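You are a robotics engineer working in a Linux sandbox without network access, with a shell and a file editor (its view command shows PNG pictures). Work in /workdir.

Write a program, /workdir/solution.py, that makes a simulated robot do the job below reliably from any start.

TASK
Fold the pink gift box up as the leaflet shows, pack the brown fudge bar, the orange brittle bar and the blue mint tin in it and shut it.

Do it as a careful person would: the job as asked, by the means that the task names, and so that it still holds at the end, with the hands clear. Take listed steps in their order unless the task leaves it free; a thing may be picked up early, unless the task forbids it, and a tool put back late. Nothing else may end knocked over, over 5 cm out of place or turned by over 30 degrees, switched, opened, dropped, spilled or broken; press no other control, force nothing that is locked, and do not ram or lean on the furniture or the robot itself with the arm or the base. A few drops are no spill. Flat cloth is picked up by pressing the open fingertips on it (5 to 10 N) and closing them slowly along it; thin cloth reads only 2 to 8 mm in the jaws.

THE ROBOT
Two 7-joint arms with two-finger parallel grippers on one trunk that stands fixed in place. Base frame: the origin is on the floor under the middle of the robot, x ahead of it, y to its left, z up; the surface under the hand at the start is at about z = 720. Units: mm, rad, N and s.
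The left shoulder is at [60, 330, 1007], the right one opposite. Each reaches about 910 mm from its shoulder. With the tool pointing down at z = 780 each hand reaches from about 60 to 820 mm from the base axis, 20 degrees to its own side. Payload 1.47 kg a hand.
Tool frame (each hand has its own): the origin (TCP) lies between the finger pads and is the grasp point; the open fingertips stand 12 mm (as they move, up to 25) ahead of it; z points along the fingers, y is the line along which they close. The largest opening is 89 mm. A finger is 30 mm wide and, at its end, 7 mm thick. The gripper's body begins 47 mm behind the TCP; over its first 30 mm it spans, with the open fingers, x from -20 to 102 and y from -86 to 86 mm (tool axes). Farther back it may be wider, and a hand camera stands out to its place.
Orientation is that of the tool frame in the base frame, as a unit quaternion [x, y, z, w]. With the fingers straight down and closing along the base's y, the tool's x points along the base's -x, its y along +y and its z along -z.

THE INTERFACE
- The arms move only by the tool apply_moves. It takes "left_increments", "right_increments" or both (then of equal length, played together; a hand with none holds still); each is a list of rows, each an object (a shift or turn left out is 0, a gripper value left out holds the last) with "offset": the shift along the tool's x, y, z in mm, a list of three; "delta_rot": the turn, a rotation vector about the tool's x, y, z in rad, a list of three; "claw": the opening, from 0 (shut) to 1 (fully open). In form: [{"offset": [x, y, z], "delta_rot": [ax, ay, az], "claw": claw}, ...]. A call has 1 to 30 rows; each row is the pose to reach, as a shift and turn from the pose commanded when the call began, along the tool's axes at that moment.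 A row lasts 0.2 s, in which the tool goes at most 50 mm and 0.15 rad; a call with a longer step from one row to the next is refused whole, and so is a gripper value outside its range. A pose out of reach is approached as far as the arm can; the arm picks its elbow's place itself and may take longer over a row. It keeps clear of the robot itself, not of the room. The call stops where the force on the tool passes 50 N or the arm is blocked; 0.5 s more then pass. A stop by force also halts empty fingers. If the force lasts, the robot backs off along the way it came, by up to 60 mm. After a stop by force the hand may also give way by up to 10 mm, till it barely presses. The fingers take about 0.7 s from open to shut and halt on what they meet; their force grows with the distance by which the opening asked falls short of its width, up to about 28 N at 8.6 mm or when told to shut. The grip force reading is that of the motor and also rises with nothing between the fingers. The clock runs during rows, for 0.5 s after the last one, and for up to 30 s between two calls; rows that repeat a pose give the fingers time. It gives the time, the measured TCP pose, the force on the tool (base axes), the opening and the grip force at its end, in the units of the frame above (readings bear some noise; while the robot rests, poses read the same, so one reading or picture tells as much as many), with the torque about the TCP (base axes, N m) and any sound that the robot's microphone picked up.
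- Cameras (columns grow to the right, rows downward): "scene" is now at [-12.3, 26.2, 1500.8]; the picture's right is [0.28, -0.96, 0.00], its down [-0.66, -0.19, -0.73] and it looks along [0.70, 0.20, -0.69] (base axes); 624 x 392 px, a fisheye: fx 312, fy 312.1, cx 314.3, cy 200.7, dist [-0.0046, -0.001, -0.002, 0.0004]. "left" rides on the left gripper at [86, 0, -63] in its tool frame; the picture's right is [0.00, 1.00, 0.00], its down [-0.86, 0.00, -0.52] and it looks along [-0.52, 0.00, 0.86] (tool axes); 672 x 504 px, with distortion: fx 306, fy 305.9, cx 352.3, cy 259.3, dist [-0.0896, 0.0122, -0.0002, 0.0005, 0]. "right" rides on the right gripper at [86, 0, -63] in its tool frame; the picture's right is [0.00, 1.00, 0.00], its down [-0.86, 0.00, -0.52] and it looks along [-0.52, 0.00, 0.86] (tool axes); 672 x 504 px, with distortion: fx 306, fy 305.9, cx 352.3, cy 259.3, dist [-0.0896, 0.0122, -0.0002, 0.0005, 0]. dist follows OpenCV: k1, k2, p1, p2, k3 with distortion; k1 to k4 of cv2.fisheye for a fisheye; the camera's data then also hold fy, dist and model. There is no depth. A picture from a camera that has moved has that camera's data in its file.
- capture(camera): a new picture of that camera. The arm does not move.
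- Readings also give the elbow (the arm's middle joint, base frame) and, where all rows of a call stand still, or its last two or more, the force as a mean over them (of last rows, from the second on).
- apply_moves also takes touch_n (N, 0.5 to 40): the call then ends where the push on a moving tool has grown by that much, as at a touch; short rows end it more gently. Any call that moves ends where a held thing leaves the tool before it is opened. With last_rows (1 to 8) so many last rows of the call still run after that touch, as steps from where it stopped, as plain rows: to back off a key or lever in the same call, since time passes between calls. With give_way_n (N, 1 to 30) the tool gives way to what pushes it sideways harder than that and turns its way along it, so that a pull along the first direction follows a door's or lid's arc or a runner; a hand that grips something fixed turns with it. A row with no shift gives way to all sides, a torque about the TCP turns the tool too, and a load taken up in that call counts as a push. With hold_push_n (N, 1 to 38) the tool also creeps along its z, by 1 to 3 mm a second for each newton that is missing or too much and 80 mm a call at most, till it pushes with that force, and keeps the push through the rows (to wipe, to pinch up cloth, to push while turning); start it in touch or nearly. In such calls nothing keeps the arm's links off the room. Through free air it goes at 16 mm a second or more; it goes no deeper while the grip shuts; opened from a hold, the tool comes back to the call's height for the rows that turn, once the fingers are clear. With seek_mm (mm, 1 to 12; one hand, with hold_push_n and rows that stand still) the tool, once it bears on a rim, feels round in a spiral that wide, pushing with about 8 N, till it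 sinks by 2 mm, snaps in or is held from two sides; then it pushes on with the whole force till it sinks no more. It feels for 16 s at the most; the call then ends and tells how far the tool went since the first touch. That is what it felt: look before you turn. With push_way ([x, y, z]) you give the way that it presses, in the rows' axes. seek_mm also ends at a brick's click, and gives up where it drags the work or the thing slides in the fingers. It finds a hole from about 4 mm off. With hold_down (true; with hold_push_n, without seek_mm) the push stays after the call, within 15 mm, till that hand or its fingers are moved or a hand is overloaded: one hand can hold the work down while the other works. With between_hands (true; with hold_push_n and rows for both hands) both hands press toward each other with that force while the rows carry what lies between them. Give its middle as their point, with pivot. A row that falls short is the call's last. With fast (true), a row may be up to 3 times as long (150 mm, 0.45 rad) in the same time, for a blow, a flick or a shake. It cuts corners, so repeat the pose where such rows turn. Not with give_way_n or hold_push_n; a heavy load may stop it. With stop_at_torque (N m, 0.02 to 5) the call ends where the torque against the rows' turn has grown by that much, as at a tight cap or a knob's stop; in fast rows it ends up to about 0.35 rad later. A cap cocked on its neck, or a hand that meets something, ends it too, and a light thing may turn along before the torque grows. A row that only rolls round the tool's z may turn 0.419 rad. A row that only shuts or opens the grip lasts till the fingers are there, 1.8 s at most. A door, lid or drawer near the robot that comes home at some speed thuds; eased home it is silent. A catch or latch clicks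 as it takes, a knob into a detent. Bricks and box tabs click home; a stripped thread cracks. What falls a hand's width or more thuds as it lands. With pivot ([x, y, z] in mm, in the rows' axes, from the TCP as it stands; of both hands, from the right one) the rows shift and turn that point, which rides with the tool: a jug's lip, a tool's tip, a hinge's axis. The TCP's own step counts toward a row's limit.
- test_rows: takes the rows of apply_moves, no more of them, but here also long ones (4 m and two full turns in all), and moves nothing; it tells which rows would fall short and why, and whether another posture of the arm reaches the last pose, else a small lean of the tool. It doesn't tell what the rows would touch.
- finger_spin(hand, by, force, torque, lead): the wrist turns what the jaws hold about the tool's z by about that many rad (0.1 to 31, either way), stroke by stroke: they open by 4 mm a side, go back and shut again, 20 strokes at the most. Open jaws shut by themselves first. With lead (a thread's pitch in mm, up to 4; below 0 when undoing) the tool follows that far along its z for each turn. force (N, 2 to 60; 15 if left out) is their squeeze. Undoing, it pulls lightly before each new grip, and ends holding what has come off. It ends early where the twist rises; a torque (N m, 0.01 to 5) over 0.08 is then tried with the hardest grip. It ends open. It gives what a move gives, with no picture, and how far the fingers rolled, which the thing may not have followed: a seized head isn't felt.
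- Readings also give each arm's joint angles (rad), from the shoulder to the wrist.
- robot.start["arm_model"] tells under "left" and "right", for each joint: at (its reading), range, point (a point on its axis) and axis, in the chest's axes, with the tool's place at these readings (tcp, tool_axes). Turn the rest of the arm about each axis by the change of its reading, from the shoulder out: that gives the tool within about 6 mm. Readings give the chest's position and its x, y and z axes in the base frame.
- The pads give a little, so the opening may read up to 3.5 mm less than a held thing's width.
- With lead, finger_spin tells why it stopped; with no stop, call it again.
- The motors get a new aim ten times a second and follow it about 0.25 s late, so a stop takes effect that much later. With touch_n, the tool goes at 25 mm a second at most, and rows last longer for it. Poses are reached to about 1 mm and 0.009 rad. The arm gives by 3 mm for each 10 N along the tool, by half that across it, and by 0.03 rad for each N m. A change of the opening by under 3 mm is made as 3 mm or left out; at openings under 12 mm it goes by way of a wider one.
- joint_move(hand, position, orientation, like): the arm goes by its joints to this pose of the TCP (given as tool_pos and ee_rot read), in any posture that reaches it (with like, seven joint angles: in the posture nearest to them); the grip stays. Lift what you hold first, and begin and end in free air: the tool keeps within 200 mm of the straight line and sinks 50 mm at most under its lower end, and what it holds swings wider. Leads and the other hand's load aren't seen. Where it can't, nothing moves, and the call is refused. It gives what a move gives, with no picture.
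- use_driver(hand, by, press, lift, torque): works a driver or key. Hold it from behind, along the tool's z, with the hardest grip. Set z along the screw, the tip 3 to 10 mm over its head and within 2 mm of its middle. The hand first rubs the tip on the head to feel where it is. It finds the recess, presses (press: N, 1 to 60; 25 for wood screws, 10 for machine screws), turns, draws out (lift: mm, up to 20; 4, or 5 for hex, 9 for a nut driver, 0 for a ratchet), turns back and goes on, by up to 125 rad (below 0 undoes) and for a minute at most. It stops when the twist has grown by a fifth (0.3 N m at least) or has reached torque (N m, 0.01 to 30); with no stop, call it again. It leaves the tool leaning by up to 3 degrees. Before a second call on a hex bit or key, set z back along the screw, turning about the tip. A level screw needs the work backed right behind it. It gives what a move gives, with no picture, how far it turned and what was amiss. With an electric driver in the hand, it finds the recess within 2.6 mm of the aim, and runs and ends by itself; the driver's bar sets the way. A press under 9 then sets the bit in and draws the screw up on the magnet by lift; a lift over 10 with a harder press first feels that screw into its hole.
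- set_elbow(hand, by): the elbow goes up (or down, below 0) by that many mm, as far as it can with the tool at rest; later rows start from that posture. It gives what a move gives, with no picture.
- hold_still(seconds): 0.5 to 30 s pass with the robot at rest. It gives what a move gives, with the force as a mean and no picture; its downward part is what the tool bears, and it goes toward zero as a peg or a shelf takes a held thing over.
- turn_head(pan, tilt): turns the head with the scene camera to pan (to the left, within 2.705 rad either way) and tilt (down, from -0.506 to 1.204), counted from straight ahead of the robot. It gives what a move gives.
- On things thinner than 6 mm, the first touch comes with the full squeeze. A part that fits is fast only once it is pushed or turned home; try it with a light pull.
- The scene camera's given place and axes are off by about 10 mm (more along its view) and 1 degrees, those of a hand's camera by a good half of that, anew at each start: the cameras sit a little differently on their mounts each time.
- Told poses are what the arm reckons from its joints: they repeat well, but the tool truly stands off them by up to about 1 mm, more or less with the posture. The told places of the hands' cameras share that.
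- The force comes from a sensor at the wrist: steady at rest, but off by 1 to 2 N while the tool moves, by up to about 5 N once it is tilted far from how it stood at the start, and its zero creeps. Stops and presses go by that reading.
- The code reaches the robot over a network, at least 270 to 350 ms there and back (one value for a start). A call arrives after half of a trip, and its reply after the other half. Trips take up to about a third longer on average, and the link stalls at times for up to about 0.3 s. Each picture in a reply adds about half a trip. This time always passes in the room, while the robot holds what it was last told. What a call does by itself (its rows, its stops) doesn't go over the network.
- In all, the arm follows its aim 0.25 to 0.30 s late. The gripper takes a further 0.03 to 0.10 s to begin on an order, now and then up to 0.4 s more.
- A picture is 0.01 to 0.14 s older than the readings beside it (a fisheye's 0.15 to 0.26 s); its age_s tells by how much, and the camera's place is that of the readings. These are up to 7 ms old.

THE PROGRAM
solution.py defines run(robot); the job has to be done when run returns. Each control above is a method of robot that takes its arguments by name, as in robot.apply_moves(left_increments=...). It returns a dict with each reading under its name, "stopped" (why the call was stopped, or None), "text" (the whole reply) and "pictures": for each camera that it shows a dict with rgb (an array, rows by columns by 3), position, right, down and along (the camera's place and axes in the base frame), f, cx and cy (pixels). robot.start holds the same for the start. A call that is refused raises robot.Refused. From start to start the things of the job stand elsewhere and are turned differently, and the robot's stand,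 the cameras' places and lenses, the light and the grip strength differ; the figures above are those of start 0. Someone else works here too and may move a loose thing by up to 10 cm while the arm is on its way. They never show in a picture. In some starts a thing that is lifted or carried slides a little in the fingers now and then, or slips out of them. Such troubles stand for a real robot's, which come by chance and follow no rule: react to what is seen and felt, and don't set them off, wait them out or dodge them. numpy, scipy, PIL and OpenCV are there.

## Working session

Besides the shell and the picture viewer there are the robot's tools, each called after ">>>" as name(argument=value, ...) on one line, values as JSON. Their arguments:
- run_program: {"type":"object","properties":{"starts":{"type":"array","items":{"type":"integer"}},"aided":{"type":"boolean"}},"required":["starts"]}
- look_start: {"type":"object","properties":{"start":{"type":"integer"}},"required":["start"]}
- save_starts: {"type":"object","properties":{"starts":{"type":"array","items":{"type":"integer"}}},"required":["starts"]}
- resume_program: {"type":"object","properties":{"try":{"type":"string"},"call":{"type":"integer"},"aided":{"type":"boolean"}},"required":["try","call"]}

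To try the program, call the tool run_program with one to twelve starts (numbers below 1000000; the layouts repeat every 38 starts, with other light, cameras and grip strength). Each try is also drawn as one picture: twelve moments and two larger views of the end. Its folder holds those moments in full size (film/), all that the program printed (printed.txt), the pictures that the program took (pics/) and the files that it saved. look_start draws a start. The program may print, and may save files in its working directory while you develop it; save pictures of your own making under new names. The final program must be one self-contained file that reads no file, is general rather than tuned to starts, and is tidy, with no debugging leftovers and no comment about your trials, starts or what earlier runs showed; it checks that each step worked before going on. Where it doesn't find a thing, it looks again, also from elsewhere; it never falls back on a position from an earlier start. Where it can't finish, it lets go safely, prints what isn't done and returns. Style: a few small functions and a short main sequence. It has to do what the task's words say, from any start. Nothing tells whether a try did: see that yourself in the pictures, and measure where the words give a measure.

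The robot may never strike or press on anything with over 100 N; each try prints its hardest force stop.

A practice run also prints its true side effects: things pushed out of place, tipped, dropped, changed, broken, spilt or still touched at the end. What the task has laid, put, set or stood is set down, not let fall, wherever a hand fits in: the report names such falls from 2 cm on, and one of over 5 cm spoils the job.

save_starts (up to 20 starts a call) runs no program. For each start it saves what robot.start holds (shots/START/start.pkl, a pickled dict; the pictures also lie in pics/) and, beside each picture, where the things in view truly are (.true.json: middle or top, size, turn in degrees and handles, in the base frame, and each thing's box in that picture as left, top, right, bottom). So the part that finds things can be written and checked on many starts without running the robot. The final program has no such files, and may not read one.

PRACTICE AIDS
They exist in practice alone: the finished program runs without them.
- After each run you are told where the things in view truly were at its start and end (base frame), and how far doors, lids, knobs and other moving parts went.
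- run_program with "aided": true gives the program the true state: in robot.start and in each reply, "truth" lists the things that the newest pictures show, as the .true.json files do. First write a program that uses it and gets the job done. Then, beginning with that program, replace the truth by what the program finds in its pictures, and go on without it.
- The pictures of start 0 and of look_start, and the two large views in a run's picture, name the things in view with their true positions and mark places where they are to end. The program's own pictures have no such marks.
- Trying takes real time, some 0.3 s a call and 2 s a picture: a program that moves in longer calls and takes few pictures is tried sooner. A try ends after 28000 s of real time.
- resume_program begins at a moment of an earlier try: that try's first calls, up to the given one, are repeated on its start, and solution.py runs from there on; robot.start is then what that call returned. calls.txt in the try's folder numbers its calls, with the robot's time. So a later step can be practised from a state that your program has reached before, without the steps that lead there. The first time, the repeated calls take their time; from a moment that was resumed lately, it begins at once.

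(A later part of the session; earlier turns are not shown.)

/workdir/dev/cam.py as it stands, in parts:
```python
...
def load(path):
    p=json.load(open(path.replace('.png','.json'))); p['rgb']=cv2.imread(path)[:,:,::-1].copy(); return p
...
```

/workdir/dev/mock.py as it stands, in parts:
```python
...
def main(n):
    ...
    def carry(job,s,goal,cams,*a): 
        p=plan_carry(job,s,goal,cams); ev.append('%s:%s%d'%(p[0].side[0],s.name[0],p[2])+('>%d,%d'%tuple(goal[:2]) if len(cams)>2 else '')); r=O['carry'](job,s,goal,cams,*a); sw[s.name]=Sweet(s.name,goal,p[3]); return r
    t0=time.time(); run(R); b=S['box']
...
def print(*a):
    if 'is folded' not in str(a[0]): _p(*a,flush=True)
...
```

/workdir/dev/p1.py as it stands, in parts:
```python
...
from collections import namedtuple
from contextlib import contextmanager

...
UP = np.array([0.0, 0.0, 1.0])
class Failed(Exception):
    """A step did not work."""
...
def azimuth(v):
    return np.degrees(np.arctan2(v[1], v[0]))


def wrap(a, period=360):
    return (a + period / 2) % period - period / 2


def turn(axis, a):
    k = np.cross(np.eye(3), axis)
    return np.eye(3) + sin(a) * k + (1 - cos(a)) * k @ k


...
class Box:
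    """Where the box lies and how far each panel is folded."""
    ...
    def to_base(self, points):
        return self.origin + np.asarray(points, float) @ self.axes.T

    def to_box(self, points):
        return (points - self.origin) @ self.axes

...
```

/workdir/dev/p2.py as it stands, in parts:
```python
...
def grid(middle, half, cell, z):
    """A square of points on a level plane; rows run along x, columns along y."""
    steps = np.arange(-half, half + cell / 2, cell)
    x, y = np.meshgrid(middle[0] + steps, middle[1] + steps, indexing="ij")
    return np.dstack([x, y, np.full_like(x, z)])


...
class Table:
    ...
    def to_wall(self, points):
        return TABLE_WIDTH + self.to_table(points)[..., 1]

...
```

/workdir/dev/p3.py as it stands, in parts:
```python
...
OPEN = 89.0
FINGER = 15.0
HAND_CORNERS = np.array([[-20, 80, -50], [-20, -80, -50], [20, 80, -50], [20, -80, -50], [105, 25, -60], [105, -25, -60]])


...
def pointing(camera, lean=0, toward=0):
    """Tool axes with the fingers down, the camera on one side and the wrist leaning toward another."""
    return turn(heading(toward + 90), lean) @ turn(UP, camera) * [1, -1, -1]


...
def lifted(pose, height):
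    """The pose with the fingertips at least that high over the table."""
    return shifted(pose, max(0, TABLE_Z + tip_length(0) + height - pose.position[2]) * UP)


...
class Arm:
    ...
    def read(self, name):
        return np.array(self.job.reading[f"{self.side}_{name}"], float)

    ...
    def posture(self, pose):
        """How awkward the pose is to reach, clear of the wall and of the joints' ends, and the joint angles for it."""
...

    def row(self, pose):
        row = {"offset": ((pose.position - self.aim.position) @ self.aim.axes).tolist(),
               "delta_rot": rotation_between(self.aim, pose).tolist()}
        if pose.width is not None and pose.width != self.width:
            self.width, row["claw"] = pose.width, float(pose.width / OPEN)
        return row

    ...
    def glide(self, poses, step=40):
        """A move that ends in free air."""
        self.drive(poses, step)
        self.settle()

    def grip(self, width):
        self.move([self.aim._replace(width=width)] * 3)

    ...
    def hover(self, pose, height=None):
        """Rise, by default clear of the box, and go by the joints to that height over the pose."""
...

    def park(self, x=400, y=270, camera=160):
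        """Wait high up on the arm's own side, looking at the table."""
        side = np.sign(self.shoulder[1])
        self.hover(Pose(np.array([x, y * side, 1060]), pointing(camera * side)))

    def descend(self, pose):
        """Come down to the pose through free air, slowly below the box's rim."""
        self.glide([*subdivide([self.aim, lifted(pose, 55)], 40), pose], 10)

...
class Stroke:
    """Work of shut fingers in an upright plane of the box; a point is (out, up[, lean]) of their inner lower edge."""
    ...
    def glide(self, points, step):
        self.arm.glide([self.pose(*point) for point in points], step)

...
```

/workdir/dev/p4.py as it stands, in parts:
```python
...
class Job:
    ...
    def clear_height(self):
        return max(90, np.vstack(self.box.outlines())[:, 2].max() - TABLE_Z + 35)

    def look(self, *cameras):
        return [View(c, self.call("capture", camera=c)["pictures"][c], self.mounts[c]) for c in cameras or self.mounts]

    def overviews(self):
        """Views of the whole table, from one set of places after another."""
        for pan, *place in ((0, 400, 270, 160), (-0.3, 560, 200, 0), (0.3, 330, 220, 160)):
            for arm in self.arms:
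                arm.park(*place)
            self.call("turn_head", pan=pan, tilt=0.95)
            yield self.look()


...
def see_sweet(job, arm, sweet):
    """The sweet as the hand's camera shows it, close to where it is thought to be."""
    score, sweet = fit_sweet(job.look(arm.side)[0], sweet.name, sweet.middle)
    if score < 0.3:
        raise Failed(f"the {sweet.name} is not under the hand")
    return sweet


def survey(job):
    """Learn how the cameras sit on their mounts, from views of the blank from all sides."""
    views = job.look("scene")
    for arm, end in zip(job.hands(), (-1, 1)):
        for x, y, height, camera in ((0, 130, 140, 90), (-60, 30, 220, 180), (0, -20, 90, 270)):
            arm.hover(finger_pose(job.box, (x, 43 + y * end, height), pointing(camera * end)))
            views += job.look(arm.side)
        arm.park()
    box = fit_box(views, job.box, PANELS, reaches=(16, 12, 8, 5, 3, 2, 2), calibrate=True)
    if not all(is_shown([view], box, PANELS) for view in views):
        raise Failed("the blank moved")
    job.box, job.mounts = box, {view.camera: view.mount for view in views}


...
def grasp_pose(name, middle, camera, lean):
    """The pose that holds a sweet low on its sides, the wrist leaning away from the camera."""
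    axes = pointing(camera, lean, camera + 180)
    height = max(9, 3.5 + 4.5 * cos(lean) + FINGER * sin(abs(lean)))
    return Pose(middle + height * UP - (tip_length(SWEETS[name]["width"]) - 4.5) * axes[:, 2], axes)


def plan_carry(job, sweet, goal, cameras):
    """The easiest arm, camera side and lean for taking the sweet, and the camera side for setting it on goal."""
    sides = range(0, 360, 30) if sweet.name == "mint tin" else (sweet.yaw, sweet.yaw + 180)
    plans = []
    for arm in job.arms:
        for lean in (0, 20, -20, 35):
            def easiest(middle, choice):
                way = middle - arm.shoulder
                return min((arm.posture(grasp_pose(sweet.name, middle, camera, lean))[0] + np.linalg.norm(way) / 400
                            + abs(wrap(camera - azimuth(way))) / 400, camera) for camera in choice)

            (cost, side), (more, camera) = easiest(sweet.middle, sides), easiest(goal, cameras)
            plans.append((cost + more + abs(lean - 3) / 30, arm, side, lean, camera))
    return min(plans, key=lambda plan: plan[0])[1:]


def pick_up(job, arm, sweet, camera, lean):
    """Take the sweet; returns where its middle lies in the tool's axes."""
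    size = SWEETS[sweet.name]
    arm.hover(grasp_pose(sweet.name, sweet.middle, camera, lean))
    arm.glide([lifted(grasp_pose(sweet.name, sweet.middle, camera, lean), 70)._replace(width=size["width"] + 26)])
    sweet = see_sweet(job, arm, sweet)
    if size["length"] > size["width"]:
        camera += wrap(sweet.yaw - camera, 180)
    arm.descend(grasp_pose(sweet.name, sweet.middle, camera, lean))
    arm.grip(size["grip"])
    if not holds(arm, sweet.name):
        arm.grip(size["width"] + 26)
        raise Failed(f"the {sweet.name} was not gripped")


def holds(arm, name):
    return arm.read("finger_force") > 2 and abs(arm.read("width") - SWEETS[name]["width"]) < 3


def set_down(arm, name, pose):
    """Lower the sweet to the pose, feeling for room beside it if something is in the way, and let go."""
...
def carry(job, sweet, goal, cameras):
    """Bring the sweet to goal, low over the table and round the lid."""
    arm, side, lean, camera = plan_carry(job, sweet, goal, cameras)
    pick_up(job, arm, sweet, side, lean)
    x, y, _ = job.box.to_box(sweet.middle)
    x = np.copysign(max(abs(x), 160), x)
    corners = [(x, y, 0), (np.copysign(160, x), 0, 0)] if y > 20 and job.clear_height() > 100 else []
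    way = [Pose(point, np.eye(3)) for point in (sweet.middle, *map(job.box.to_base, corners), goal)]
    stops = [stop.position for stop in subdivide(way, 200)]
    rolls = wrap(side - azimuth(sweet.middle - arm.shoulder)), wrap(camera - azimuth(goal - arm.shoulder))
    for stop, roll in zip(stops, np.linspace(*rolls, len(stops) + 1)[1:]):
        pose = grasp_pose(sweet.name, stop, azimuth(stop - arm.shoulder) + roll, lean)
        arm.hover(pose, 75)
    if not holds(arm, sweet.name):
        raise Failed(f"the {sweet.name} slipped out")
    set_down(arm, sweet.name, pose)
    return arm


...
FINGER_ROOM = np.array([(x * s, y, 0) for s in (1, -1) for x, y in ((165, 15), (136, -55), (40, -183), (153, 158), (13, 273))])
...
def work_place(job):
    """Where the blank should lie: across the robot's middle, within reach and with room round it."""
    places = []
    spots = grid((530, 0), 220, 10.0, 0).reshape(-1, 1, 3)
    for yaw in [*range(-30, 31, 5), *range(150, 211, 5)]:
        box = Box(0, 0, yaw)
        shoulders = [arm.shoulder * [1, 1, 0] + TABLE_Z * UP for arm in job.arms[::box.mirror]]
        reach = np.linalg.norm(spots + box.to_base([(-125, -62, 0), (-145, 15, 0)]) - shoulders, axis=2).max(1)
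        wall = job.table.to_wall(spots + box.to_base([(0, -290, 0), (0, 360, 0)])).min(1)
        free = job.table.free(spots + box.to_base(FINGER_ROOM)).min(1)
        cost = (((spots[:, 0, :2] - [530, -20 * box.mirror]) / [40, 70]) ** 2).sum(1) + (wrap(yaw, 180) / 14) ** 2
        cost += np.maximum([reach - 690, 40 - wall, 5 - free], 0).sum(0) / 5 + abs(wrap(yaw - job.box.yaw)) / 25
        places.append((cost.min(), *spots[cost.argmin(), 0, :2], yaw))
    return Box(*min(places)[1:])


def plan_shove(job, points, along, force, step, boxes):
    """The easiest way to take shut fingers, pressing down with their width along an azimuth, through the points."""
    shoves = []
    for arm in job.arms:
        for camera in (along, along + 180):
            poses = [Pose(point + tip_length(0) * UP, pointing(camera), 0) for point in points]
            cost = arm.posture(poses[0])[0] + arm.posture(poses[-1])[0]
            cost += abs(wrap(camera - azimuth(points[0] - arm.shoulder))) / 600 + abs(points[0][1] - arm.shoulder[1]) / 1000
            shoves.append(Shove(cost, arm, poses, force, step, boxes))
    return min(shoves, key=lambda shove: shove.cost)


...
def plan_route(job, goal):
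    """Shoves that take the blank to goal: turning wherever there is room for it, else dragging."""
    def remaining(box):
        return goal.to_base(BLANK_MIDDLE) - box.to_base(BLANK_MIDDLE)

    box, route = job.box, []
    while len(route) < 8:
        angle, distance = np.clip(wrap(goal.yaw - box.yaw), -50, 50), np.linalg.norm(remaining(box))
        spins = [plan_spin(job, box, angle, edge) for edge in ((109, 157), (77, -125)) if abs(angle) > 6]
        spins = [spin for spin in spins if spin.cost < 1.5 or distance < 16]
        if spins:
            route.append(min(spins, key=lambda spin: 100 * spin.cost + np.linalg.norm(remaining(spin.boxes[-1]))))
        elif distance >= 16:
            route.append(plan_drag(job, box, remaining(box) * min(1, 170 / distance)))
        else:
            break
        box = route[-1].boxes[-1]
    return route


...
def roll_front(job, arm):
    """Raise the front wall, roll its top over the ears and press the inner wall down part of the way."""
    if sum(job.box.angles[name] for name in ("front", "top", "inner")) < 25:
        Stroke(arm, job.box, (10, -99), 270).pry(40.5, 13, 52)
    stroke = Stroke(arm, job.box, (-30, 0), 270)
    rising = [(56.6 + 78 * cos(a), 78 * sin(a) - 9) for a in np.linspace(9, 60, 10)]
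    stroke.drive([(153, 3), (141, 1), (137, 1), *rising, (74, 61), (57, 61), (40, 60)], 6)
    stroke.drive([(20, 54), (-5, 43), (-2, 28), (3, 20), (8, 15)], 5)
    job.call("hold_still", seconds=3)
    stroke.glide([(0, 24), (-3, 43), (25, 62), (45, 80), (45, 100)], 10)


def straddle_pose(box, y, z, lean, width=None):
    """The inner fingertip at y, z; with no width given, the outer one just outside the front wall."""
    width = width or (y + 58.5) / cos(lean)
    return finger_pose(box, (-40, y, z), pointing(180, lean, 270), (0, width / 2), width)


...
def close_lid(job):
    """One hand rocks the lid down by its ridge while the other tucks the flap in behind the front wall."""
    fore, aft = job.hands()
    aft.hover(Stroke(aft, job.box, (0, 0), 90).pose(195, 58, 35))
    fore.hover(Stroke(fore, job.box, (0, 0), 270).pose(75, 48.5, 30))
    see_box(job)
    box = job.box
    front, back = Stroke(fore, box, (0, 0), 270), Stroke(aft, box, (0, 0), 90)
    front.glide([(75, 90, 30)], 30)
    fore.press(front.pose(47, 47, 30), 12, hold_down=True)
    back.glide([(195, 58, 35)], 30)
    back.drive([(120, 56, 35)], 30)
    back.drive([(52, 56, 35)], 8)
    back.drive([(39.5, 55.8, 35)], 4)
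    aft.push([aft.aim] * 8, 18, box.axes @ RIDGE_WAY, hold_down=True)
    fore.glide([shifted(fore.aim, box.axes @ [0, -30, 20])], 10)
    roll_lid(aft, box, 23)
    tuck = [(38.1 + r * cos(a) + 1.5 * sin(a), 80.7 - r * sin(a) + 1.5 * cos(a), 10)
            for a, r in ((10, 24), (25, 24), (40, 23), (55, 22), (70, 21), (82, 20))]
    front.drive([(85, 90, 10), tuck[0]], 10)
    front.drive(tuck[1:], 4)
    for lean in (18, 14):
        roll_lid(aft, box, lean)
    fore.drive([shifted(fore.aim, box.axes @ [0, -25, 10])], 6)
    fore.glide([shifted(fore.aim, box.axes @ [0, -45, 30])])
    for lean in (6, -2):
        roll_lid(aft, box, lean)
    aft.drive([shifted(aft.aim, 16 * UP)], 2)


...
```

```bash
cd /workdir && (ARMS=8 python3 dev/mock.py $(seq 0 18) > /tmp/m1.txt 2>&1 & ARMS=8 python3 dev/mock.py $(seq 19 37) > /tmp/m2.txt 2>&1; wait); cat /tmp/m1.txt /tmp/m2.txt | uniq | cut -c1-200 | head -150
```

```text
0 578,-157,162 -> 530,-20,175 r:f0>320,40 r:b0>320,-100 rS13(0.1) rD152(0.2) r:f0 r:b0 r:m20 t=896 pics=97
      fold_front arms 5 fold/roll_front/drive/drive/move:l
1 567,-147,-163 -> 530,-20,-175 l:f0>390,170 rS-12(0.1) rD132(0.3) l:f0 r:b0 r:m20 t=875 pics=94
      fold_front arms 5 fold/roll_front/drive/drive/move:l
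2 508,-210,-53 -> 530,20,-5 r:f0>300,10 r:b0>280,-120 rS48(0.2) rD170(0.2) rD47(0.4) l:f0 r:b0 r:m0 t=921 pics=100
      fold_front arms 5 fold/roll_front/drive/drive/move:r
3 604,-110,132 -> 530,-19,175 l:f0>350,110 r:m20>820,-290 rS43(0.3) rD153(0.2) l:f0 r:b0 r:m20 t=896 pics=97
      lay_ready wall -6 find_blank/overviews/park/hover:l
      fold_front arms 5 fold/roll_front/drive/drive/move:l
4 653,-289,169 -> 534,-20,169 l:f0>380,140 r:b0>320,-70 rD170(0.1) rD123(0.3) l:f0 r:b0 r:m20 t=893 pics=97
      fold_front arms 5 fold/roll_front/drive/drive/move:l
5 646,-85,131 -> 532,-21,175 l:f0>320,40 r:b0>350,-240 r:m0>430,-330 rS44(0.4) rD170(0.2) l:f0 r:b0 r:m0 t=944 pics=100
      fold_front arms 5 fold/roll_front/drive/drive/move:l
6 534,-152,-158 -> 530,-20,-175 rS-17(0.1) rD136(0.2) r:f0 l:b0 r:m0 t=841 pics=91
      lay_ready wall 3 find_blank/overviews/park/hover:l
      fold_front arms 5 fold/roll_front/drive/drive/move:l
7 588,-177,-20 -> 530,20,-5 l:f0>690,260 r:b0>400,-320 rS15(0.1) rD170(0.3) lD50(0.4) l:f0 r:b0 r:m20 t=925 pics=100
      fold_front arms 5 fold/roll_front/drive/drive/move:r
8 586,-113,176 -> 532,-20,176 r:b0>390,-300 rD107(0.3) r:f35 r:b0 r:m0 t=854 pics=91
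      fold_front arms 5 fold/roll_front/drive/drive/move:l
9 500,13,-45 -> 530,20,-5 r:f0>540,-240 lS40(0.4) lD54(0.3) r:f0 r:b0 r:m0 t=861 pics=94
      fold_front arms 5 fold/roll_front/drive/drive/move:r
10 486,-234,120 -> 533,-20,170 r:f0>720,-140 l:b0>390,160 rS50(1.5) rD170(0.1) rD32(0.3) r:f0 l:b0 r:m0 t=926 pics=100
      fold_front arms 5 fold/roll_front/drive/drive/move:l
11 546,-45,-70 -> 532,16,-5 r:b0>430,-260 lS50(0.3) rS15(0.2) rD170(0.4) l:f0 r:b0 r:m-20 t=899 pics=97
      fold_front arms 5 fold/roll_front/drive/drive/move:r
      pack_sweets wall 8 carry/carry/pick_up/hover:r
Stopped: out of reach. Not done: pack the sweets; shut the box.
12 521,-462,98 -> 530,-20,175 r:f0>300,20 r:b0>740,-110 rD170(3.3) rS50(0.1) rS27(0.2) rD170(0.1) rD30(0.3) r:f0 r:b0 t=829 pics=92
      fold_front arms 5 fold/roll_front/drive/drive/move:l
13 606,-169,168 -> 530,-21,175 l:f0>400,160 l:b0>490,240 rS7(0.1) rD170(0.2) l:f0 l:b0 r:m0 t=899 pics=97
      fold_front arms 5 fold/roll_front/drive/drive/move:l
14 628,-44,-10 -> 526,20,-10 l:f0>350,140 lD120(0.3) l:f0 r:b0 r:m20 t=849 pics=91
      fold_front arms 5 fold/roll_front/drive/drive/move:r
      fold_lid_edges lim 6 crease/drive/drive/move:l
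15 565,-152,175 -> 530,-20,175 r:f0>320,-90 rD137(0.3) r:f0 r:b0 r:m0 t=850 pics=91
      fold_front arms 5 fold/roll_front/drive/drive/move:l
16 594,-157,-43 -> 510,-20,-5 r:f0>350,-180 rS38(0.2) rD170(0.3) lD53(0.4) r:f0 r:b0 r:m20 t=883 pics=97
      fold_front arms 5 fold/roll_front/drive/drive/move:r
17 515,-160,-152 -> 530,-20,-175 l:f0>330,80 rS-23(0.3) rD130(0.3) l:f0 r:b0 r:m20 t=870 pics=94
      fold_front arms 5 fold/roll_front/drive/drive/move:l
18 589,-183,-63 -> 530,-19,-175 rS-50(0.2) rS-50(0.2) lS-12(0.3) rD146(0.3) r:f0 r:b0 r:m20 t=895 pics=97
      fold_front arms 5 fold/roll_front/drive/drive/move:l
19 536,-222,102 -> 530,-20,175 l:f0>310,60 l:b0>370,160 rS50(0.2) rS23(0.3) rD148(0.2) l:f0 l:b0 r:m35 t=926 pics=100
      lay_ready wall -26 find_blank/overviews/park/hover:l
      fold_front arms 5 fold/roll_front/drive/drive/move:l
      shut_box wall 2 close_lid/hover:r
20 545,-60,-74 -> 528,-18,0 r:m0>520,-340 lS50(0.3) rS24(0.2) rD170(0.3) l:f0 r:b0 r:m0 t=881 pics=97
      fold_front arms 5 fold/roll_front/drive/drive/move:r
21 594,-158,-115 -> 530,-20,-175 rD151(0.2) rS-50(0.2) lS-10(0.3) rD66(0.3) r:f0 r:b0 r:m0 t=887 pics=97
      fold_front arms 5 fold/roll_front/drive/drive/move:l
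22 618,-228,-36 -> 520,10,-5 l:f0>360,-160 r:b-20>380,-280 r:m20>800,-430 rS31(0.4) rD170(0.2) rD130(0.4) l:f0 r:b-20 r:m20 t=946 pics=103
      lay_ready arms 2 find_blank/overviews/park/hover/rise/move:l
      fold_front arms 5 fold/roll_front/drive/drive/move:r
23 507,-195,-45 -> 518,-16,0 l:f0>300,180 rS45(0.2) rD170(0.2) l:f0 l:b0 r:m-20 t=874 pics=94
      lay_ready wall 11 find_blank/overviews/park/hover:l
      fold_front arms 5 fold/roll_front/drive/drive/move:r
24 647,259,26 -> 520,90,5 l:f0>340,310 r:b0>650,-100 lS-21(0.0) lD170(0.1) lD57(0.3) l:f0 r:b0 l:m35 t=912 pics=100
      fold_front arms 5 fold/roll_front/drive/drive/move:r
25 506,-73,39 -> 530,10,5 r:f0>310,-140 r:b0>450,-290 rS-34(0.3) rD71(0.4) r:f0 r:b0 r:m20 t=895 pics=97
      fold_front arms 5 fold/roll_front/drive/drive/move:r
26 537,-226,-89 -> 530,-20,-175 l:f0>370,140 r:b0>340,-360 rS-50(0.1) rS-36(0.2) rD143(0.2) l:f0 r:b0 r:m0 t=929 pics=100
      fold_front arms 5 fold/roll_front/drive/drive/move:l
27 528,-295,-6 -> 520,-50,10 r:f0>320,-140 l:b0>700,80 rS16(0.1) rD170(0.2) rD77(0.4) r:f0 l:b0 r:m0 t=919 pics=100
      fold_front arms 5 fold/roll_front/drive/drive/move:r
28 530,-164,-29 -> 509,-20,-5 rS24(0.3) rD137(0.3) r:f0 r:b0 r:m0 t=835 pics=91
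      fold_front arms 5 fold/roll_front/drive/drive/move:r
Stopped: out of reach. Not done: pack the sweets; shut the box.
29 552,-246,-50 -> 520,0,-5 l:f0>730,210 r:b0>340,-370 rS45(0.1) rD170(0.2) rD57(0.4) l:f0 r:b0 r:m0 t=836 pics=90
      fold_front arms 5 fold/roll_front/drive/drive/move:r
30 518,-189,93 -> 530,-19,175 l:f0>370,200 l:b0>480,240 rS50(0.1) rS32(0.3) rD129(0.2) l:f0 l:b0 r:m35 t=916 pics=100
      fold_front arms 5 fold/roll_front/drive/drive/move:l
31 539,-9,-31 -> 520,0,-5 r:b0>340,-130 rS26(0.4) lD70(0.3) r:f0 r:b0 r:m20 t=860 pics=94
      fold_front arms 5 fold/roll_front/drive/drive/move:r
32 626,-96,-176 -> 527,-20,-176 r:f0>330,-120 rD125(0.3) r:f0 r:b0 r:m20 t=853 pics=91
      fold_front arms 5 fold/roll_front/drive/drive/move:l
33 532,-515,-37 -> 520,-110,-175 r:f0>340,-220 r:b0>310,-470 r:m20>830,-310 rS-50(0.1) rD170(0.5) rS-50(0.3) rS-38(0.1) rD170(0.1) rD23(0.3) r:f0 r:b0 r:m20 t=1020 pics=112
      fold_front arms 5 fold/roll_front/drive/drive/move:l
      fold_front lim 6 fold/pinned/hover:r
      fold_lid_edges lim -26 crease/drive/drive/move:r
34 603,43,1 -> 530,20,1 l:f0>330,240 lD76(0.3) l:f0 r:b0 r:m20 t=848 pics=91
      fold_front arms 5 fold/roll_front/drive/drive/move:r
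35 562,-52,108 -> 530,-20,175 r:f0>290,30 r:b0>340,-260 rS50(0.5) rS17(0.4) lD35(0.4) r:f0 r:b0 r:m20 t=926 pics=100
      fold_front arms 5 fold/roll_front/drive/drive/move:l
36 539,19,-108 -> 530,-20,-175 rS-50(0.3) lS-17(0.2) lD153(0.4) l:f0 r:b0 r:m0 t=865 pics=94
      fold_front arms 5 fold/roll_front/drive/drive/move:l
      shut_box wall -2 close_lid/hover:r
37 591,-105,126 -> 530,-20,175 rS49(0.4) rD146(0.2) r:f0 r:b0 r:m20 t=840 pics=91
      fold_front arms 5 fold/roll_front/drive/drive/move:l
```

```bash
cd /workdir && python3 - <<'E'
s=open('dev/p4.py').read()
a=s.index("def plan_carry"); b=s.index("def pick_up")
s=s[:a]+'''def way_round_lid(job, start, goal):
    """Stops, at most 200 mm apart, on a way from start to goal that passes beside a raised lid."""
    x, y, _ = job.box.to_box(start)
    aside = np.copysign(150, x)
    corners = [(max(x, aside, key=abs), y, 0), (aside, 0, 0)] if y > 20 and job.box.angles["back"] > 5 else []
    way = [start]
    for point in *map(job.box.to_base, corners), goal:
        way += list(np.linspace(way[-1], point, int(np.linalg.norm(point - way[-1]) / 200 + 1.99))[1:])
    return way


def plan_carry(job, sweet, goal, cameras):
    """The arm and its poses that bring the sweet to goal most easily, ending with the camera on one of these sides."""
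    way = way_round_lid(job, sweet.middle, goal)
    sides = range(0, 360, 30) if sweet.name == "mint tin" else (sweet.yaw, sweet.yaw + 180)

    def plan(arm, lean):
        def best_roll(middle, bearing, choice):
            return min((wrap(camera - bearing) for camera in choice), key=lambda roll: abs(roll) / 400
                       + arm.posture(grasp_pose(sweet.name, middle, bearing + roll, lean))[0])

        bearings = azimuth((way - arm.shoulder).T)
        rolls = np.linspace(best_roll(way[0], bearings[0], sides), best_roll(goal, bearings[-1], cameras), len(way))
        poses = [grasp_pose(sweet.name, *stop, lean) for stop in zip(way, bearings + rolls)]
        cost = max(arm.posture(pose)[0] for pose in poses) + arm.posture(lifted(poses[0], job.clear_height()))[0]
        return cost + abs(lean - 3) / 30 + abs(way[0][1] - arm.shoulder[1]) / 400, arm, poses

    return min((plan(arm, lean) for arm in job.arms for lean in (0, 20, -20, 35)), key=lambda plan: plan[0])[1:]


'''+s[b:]
a=s.index("def pick_up"); b=s.index("def holds")
s=s[:a]+'''def pick_up(job, arm, sweet, pose):
    """Look at the sweet from just above the planned pose, and take it where it really lies."""
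    size = SWEETS[sweet.name]
    arm.hover(pose)
    arm.glide([lifted(pose, 70)._replace(width=size["width"] + 26)] * 3)
    seen = see_sweet(job, arm, sweet)
    twist = turn(UP, wrap(seen.yaw - sweet.yaw, 180))
    arm.descend(Pose(seen.middle + twist @ (pose.position - sweet.middle), twist @ pose.axes))
    arm.grip(size["grip"])
    if not holds(arm, sweet.name):
        arm.grip(size["width"] + 26)
        raise Failed(f"the {sweet.name} was not gripped")


'''+s[b:]
a=s.index("    arm, side, lean, camera = plan_carry"); b=s.index("    return arm\n")
s=s[:a]+'''    arm, poses = plan_carry(job, sweet, goal, cameras)
    pick_up(job, arm, sweet, poses[0])
    for pose in poses[1:]:
        arm.hover(pose, 75)
        if not holds(arm, sweet.name):
            raise Failed(f"the {sweet.name} slipped out")
    job.look(arm.side)
    set_down(arm, sweet.name, poses[-1])
'''+s[b:]
s=s.replace("Stroke(arm, job.box, (-30, 0), 270)","Stroke(arm, job.box, (-42, 0), 270)").replace("(-40, y, z), pointing(180, lean, 270)","(-42, y, z), pointing(180, lean, 270)")
s=s.replace("pose(195, 58, 35))","pose(195, 58, 10))").replace("back.glide([(195, 58, 35)], 30)","back.glide([(195, 58, 10)], 30)")
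a=s.index("    spots = grid((530, 0), 220"); b=s.index("    return Box(*min(places)[1:])")
s=s[:a]+'''    spots = grid((530, 0), 220, 10.0, 0).reshape(-1, 1, 3)
    for across, skew in product((0, 180), range(-30, 31, 5)):
        box = Box(0, 0, across + skew)
        fore, aft = (arm.shoulder for arm in job.arms[::box.mirror])
        arms = (spots + box.to_base([(-125, -62, 0), (-145, 15, 0), (133, 158, 0)]) - [fore, aft, aft])[..., :2]
        reach = np.linalg.norm(arms, axis=2).max(1)
        roll = np.abs(wrap(azimuth(box.axes[:, 0]) - azimuth(arms[:, 2].T)))
        wall = job.table.to_wall(spots + box.to_base([(0, -290, 0), (0, 360, 0)])).min(1)
        free = job.table.free(spots + box.to_base(FINGER_ROOM)).min(1)
        cost = (((spots[:, 0, :2] - [530, -20 * box.mirror]) / [40, 70]) ** 2).sum(1) + (skew / 14) ** 2
        cost += np.maximum([reach - 690, 3 * (roll - 157), 40 - wall, 5 - free], 0).sum(0) / 5
        places.append((cost.min() + abs(wrap(across - job.box.yaw)) / 25, *spots[cost.argmin(), 0, :2], box.yaw))
'''+s[b:]
s=s.replace("if abs(angle) > 6]","if abs(angle) > 5]")
open('dev/p4.py','w').write(s)
E
sed -i 's/^from contextlib import contextmanager/from contextlib import contextmanager\nfrom itertools import product/' dev/p1.py
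sed -i "s/ev.append('%s:%s%d'%(p\[0\].side\[0\],s.name\[0\],p\[2\])/ev.append('%s:%s%d'%(p[0].side[0],s.name[0],round(np.degrees(np.arcsin(p[1][0].axes[2,0]))))/; s/Sweet(s.name,goal,p\[3\])/Sweet(s.name,goal,azimuth(p[1][-1].axes[:,0]))/" dev/mock.py
(ARMS=8 python3 dev/mock.py $(seq 0 18) > /tmp/m1.txt 2>&1 & ARMS=8 python3 dev/mock.py $(seq 19 37) > /tmp/m2.txt 2>&1; wait); cat /tmp/m1.txt /tmp/m2.txt | uniq | grep -B1 -v '^[0-9]' | cut -c1-200 | head -60; grep -E '^(24|33) ' /tmp/m2.txt
python3 -c "
import pickle
for s in (22,19):
    st=pickle.load(open(f'shots/{s}/start.pkl','rb')); print([st[k] for k in ('left_tool_pos','right_tool_pos','left_elbow','right_elbow')])"
```

```text
1 567,-147,-163 -> 530,-20,-180 r:f0>390,160 rS-17(0.1) rD131(0.3) l:f0 r:b0 r:m20 t=868 pics=98
      lay_ready arms -1 find_blank/overviews/park/hover/rise/move:r
--
3 604,-110,132 -> 530,-20,-180 l:f0>340,100 r:m20>830,-290 rS48(0.3) rD157(0.2) l:f0 r:b0 r:m20 t=894 pics=102
      lay_ready wall -6 find_blank/overviews/park/hover:l
--
6 534,-152,-158 -> 530,-20,-180 rS-22(0.1) rD137(0.2) r:f0 l:b0 r:m0 t=836 pics=94
      lay_ready wall 3 find_blank/overviews/park/hover:l
--
11 546,-45,-70 -> 536,12,0 r:b0>430,-260 lS50(0.3) rS20(0.2) rD170(0.3) l:f0 r:b0 r:m-20 t=895 pics=101
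      pack_sweets wall 8 carry/carry/pick_up/hover:r
--
19 536,-222,102 -> 530,-20,-180 r:f0>320,80 r:b0>380,180 rS50(0.2) rS28(0.3) rD153(0.2) l:f0 l:b0 r:m35 t=927 pics=105
      lay_ready arms -17 find_blank/overviews/park/hover/rise/move:r
      lay_ready wall -26 find_blank/overviews/park/hover:l
--
22 618,-228,-36 -> 530,10,0 l:f0>370,-160 l:b0>380,-280 r:m20>810,-440 rS36(0.4) rD170(0.2) rD130(0.4) l:f0 l:b0 r:m20 t=948 pics=109
      lay_ready arms -42 put_aside/carry/carry/hover:l
      pack_sweets arms -62 carry/carry/pick_up/hover:l
23 507,-195,-45 -> 518,-16,0 l:f0>300,180 rS45(0.2) rD170(0.2) l:f0 r:b0 r:m-20 t=873 pics=98
      lay_ready wall 11 find_blank/overviews/park/hover:l
Trying again to lay the blank ready: out of reach
Stopped: could not lay the blank ready. Not done: lay the blank ready; fold the sides up; fold the ears in; lock the front wall; fold the wings and the flap in; raise the back wall and the lid; pack t
--
30 518,-189,93 -> 530,-20,-180 r:f0>370,200 l:b0>480,240 rS50(0.1) rS37(1.0) rD137(0.2) l:f0 l:b0 r:m35 t=913 pics=105
      lay_ready arms -27 find_blank/overviews/park/hover/rise/move:r
--
33 532,-515,-37 -> 487,-99,173 r:f0>310,-550 r:b0>710,-200 r:m20>830,-330 rS-50(0.1) rD170(0.5) rS-50(0.3) rS-50(0.0) rD170(0.2) rD51(0.3) r:f-20 r:b0 r:m20 t=1042 pics=118
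      fold_front lim -3 fold/__enter__/holding/press/push/drive/move:r
--
35 562,-52,108 -> 530,-20,-180 r:f0>290,30 r:b0>340,-280 r:m20>810,-160 lS50(0.3) rS22(0.2) rD108(0.3) l:f0 r:b0 r:m20 t=954 pics=109
      lay_ready arms -2 find_blank/overviews/park/hover/rise/move:l
24 647,259,26 -> 553,161,-24 l:f0>340,210 r:b0>600,-60 lS-50(0.0) lD170(0.1) t=241 pics=94
33 532,-515,-37 -> 487,-99,173 r:f0>310,-550 r:b0>710,-200 r:m20>830,-330 rS-50(0.1) rD170(0.5) rS-50(0.3) rS-50(0.0) rD170(0.2) rD51(0.3) r:f-20 r:b0 r:m20 t=1042 pics=118
[[460.3, 47.5, 986.2], [441.0, -397.9, 1056.7], [118.0, 292.0, 1296.9], [48.0, -233.1, 1288.0]]
[[453.6, 91.8, 998.4], [437.9, -381.6, 1032.5], [91.2, 309.8, 1301.9], [38.2, -228.8, 1286.1]]
```

```bash
cd /workdir && python3 - <<'E'
s=open('dev/p3.py').read()
s=s.replace('''    def row(self, pose):''','''    def effort(self, poses):
        """How badly the poses suit this arm, while the other one is parked."""
        wrists = np.array([pose.position - 250 * pose.axes[:, 2] for pose in poses])[:, :2] * [1, np.sign(self.shoulder[1])]
        apart = np.linalg.norm(wrists - np.multiply(PARKING[:2], [1, -1]), axis=1).min()
        return max(self.posture(pose)[0] for pose in poses) + max(0, 250 - apart) / 20 - wrists[:, 1].mean() / 800

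    def row(self, pose):''')
s=s.replace("FINGER = 15.0\n","FINGER = 15.0\nPARKING = 400, 270, 160\n")
s=s.replace('''    def park(self, x=400, y=270, camera=160):
        """Wait high up on the arm's own side, looking at the table."""
        side = np.sign(self.shoulder[1])
''','''    def park(self, place=PARKING):
        """Wait high up on the arm's own side, looking at the table."""
        (x, y, camera), side = place, np.sign(self.shoulder[1])
''')
open('dev/p3.py','w').write(s)
s=open('dev/p4.py').read()
s=s.replace('''for pan, *place in ((0, 400, 270, 160), (-0.3, 560, 200, 0), (0.3, 330, 220, 160)):''','''for pan, place in ((0, PARKING), (-0.3, (560, 200, 0)), (0.3, (330, 220, 160))):''').replace("arm.park(*place)","arm.park(place)")
s=s.replace('''        cost = max(arm.posture(pose)[0] for pose in poses) + arm.posture(lifted(poses[0], job.clear_height()))[0]
        return cost + abs(lean - 3) / 30 + abs(way[0][1] - arm.shoulder[1]) / 400, arm, poses
''','''        return arm.effort([*poses, lifted(poses[0], job.clear_height())]) + abs(lean - 3) / 30, arm, poses
''')
s=s.replace('''            cost = arm.posture(poses[0])[0] + arm.posture(poses[-1])[0]
            cost += abs(wrap(camera - azimuth(points[0] - arm.shoulder))) / 600 + abs(points[0][1] - arm.shoulder[1]) / 1000
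''','''            cost = arm.effort([poses[0], poses[-1]]) + abs(wrap(camera - azimuth(points[0] - arm.shoulder))) / 600
''')
s=s.replace("((0, 130, 140, 90), (-60, 30, 220, 180), (0, -20, 90, 270))","((0, 150, 140, 90), (-30, 70, 220, 180), (0, 30, 90, 270))")
s=s.replace("box.to_base([(-125, -62, 0), (-145, 15, 0), (133, 158, 0)]) - [fore, aft, aft])","box.to_base([(-125, -62, 0), (-40, 15, 0), (-145, 15, 0), (133, 158, 0)]) - [fore, fore, aft, aft])").replace("arms[:, 2].T","arms[:, 3].T")
s=s.replace("spin.cost < 1.5","spin.cost < 1")
open('dev/p4.py','w').write(s)
E
cat > dev/mockall.sh <<'E'
cd /workdir; (ARMS=12 python3 dev/mock.py $(seq 0 18) > /tmp/m1.txt 2>&1 & ARMS=12 python3 dev/mock.py $(seq 19 37) > /tmp/m2.txt 2>&1; wait); cat /tmp/m1.txt /tmp/m2.txt | uniq | grep -v 'wall.*overviews/park/hover:l' | grep -B1 -v '^[0-9]' | grep -v '^--' | cut -c1-170 | head -60; grep -E '^(24|33) ' /tmp/m2.txt
E
bash dev/mockall.sh
```

```text
11 546,-45,-70 -> 536,12,0 r:b0>430,-260 rS50(0.0) rS20(-0.2) rD170(1.5) l:f0 r:b0 r:m-20 t=899 pics=101
      pack_sweets wall 8 carry/carry/pick_up/hover:r
20 545,-60,-74 -> 528,-18,0 r:m0>520,-340 rS50(0.0) rS24(-0.2) rD170(0.2) r:f0 r:b0 r:m0 t=887 pics=101
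Trying again to lay the blank ready: out of reach
Stopped: could not lay the blank ready. Not done: lay the blank ready; fold the sides up; fold the ears in; lock the front wall; fold the wings and the flap in; raise the
33 532,-515,-37 -> 487,-99,173 r:f0>310,-550 r:b0>710,-200 r:m20>830,-330 rS-50(-0.3) rD170(-0.4) rS-50(-0.4) rS-50(-0.5) rD170(-0.2) rD51(-0.1) r:f-20 r:b0 r:m20 t=1043 
      fold_front lim -3 fold/__enter__/holding/press/push/drive/move:r
35 562,-52,108 -> 530,-20,-180 l:f0>290,30 r:b0>340,-260 rS50(0.3) rS22(-0.0) rD33(0.1) l:f0 r:b0 r:m20 t=926 pics=105
Trying again to lay the blank ready: out of reach
Stopped: could not lay the blank ready. Not done: lay the blank ready; fold the sides up; fold the ears in; lock the front wall; fold the wings and the flap in; raise the
24 647,259,26 -> 520,80,5 l:f0>340,300 r:b0>650,-110 lS-21(-0.4) lD170(-0.2) lD65(-0.1) l:f0 r:b-20 l:m35 t=908 pics=105
33 532,-515,-37 -> 487,-99,173 r:f0>310,-550 r:b0>710,-200 r:m20>830,-330 rS-50(-0.3) rD170(-0.4) rS-50(-0.4) rS-50(-0.5) rD170(-0.2) rD51(-0.1) r:f-20 r:b0 r:m20 t=1043 pics=118
```

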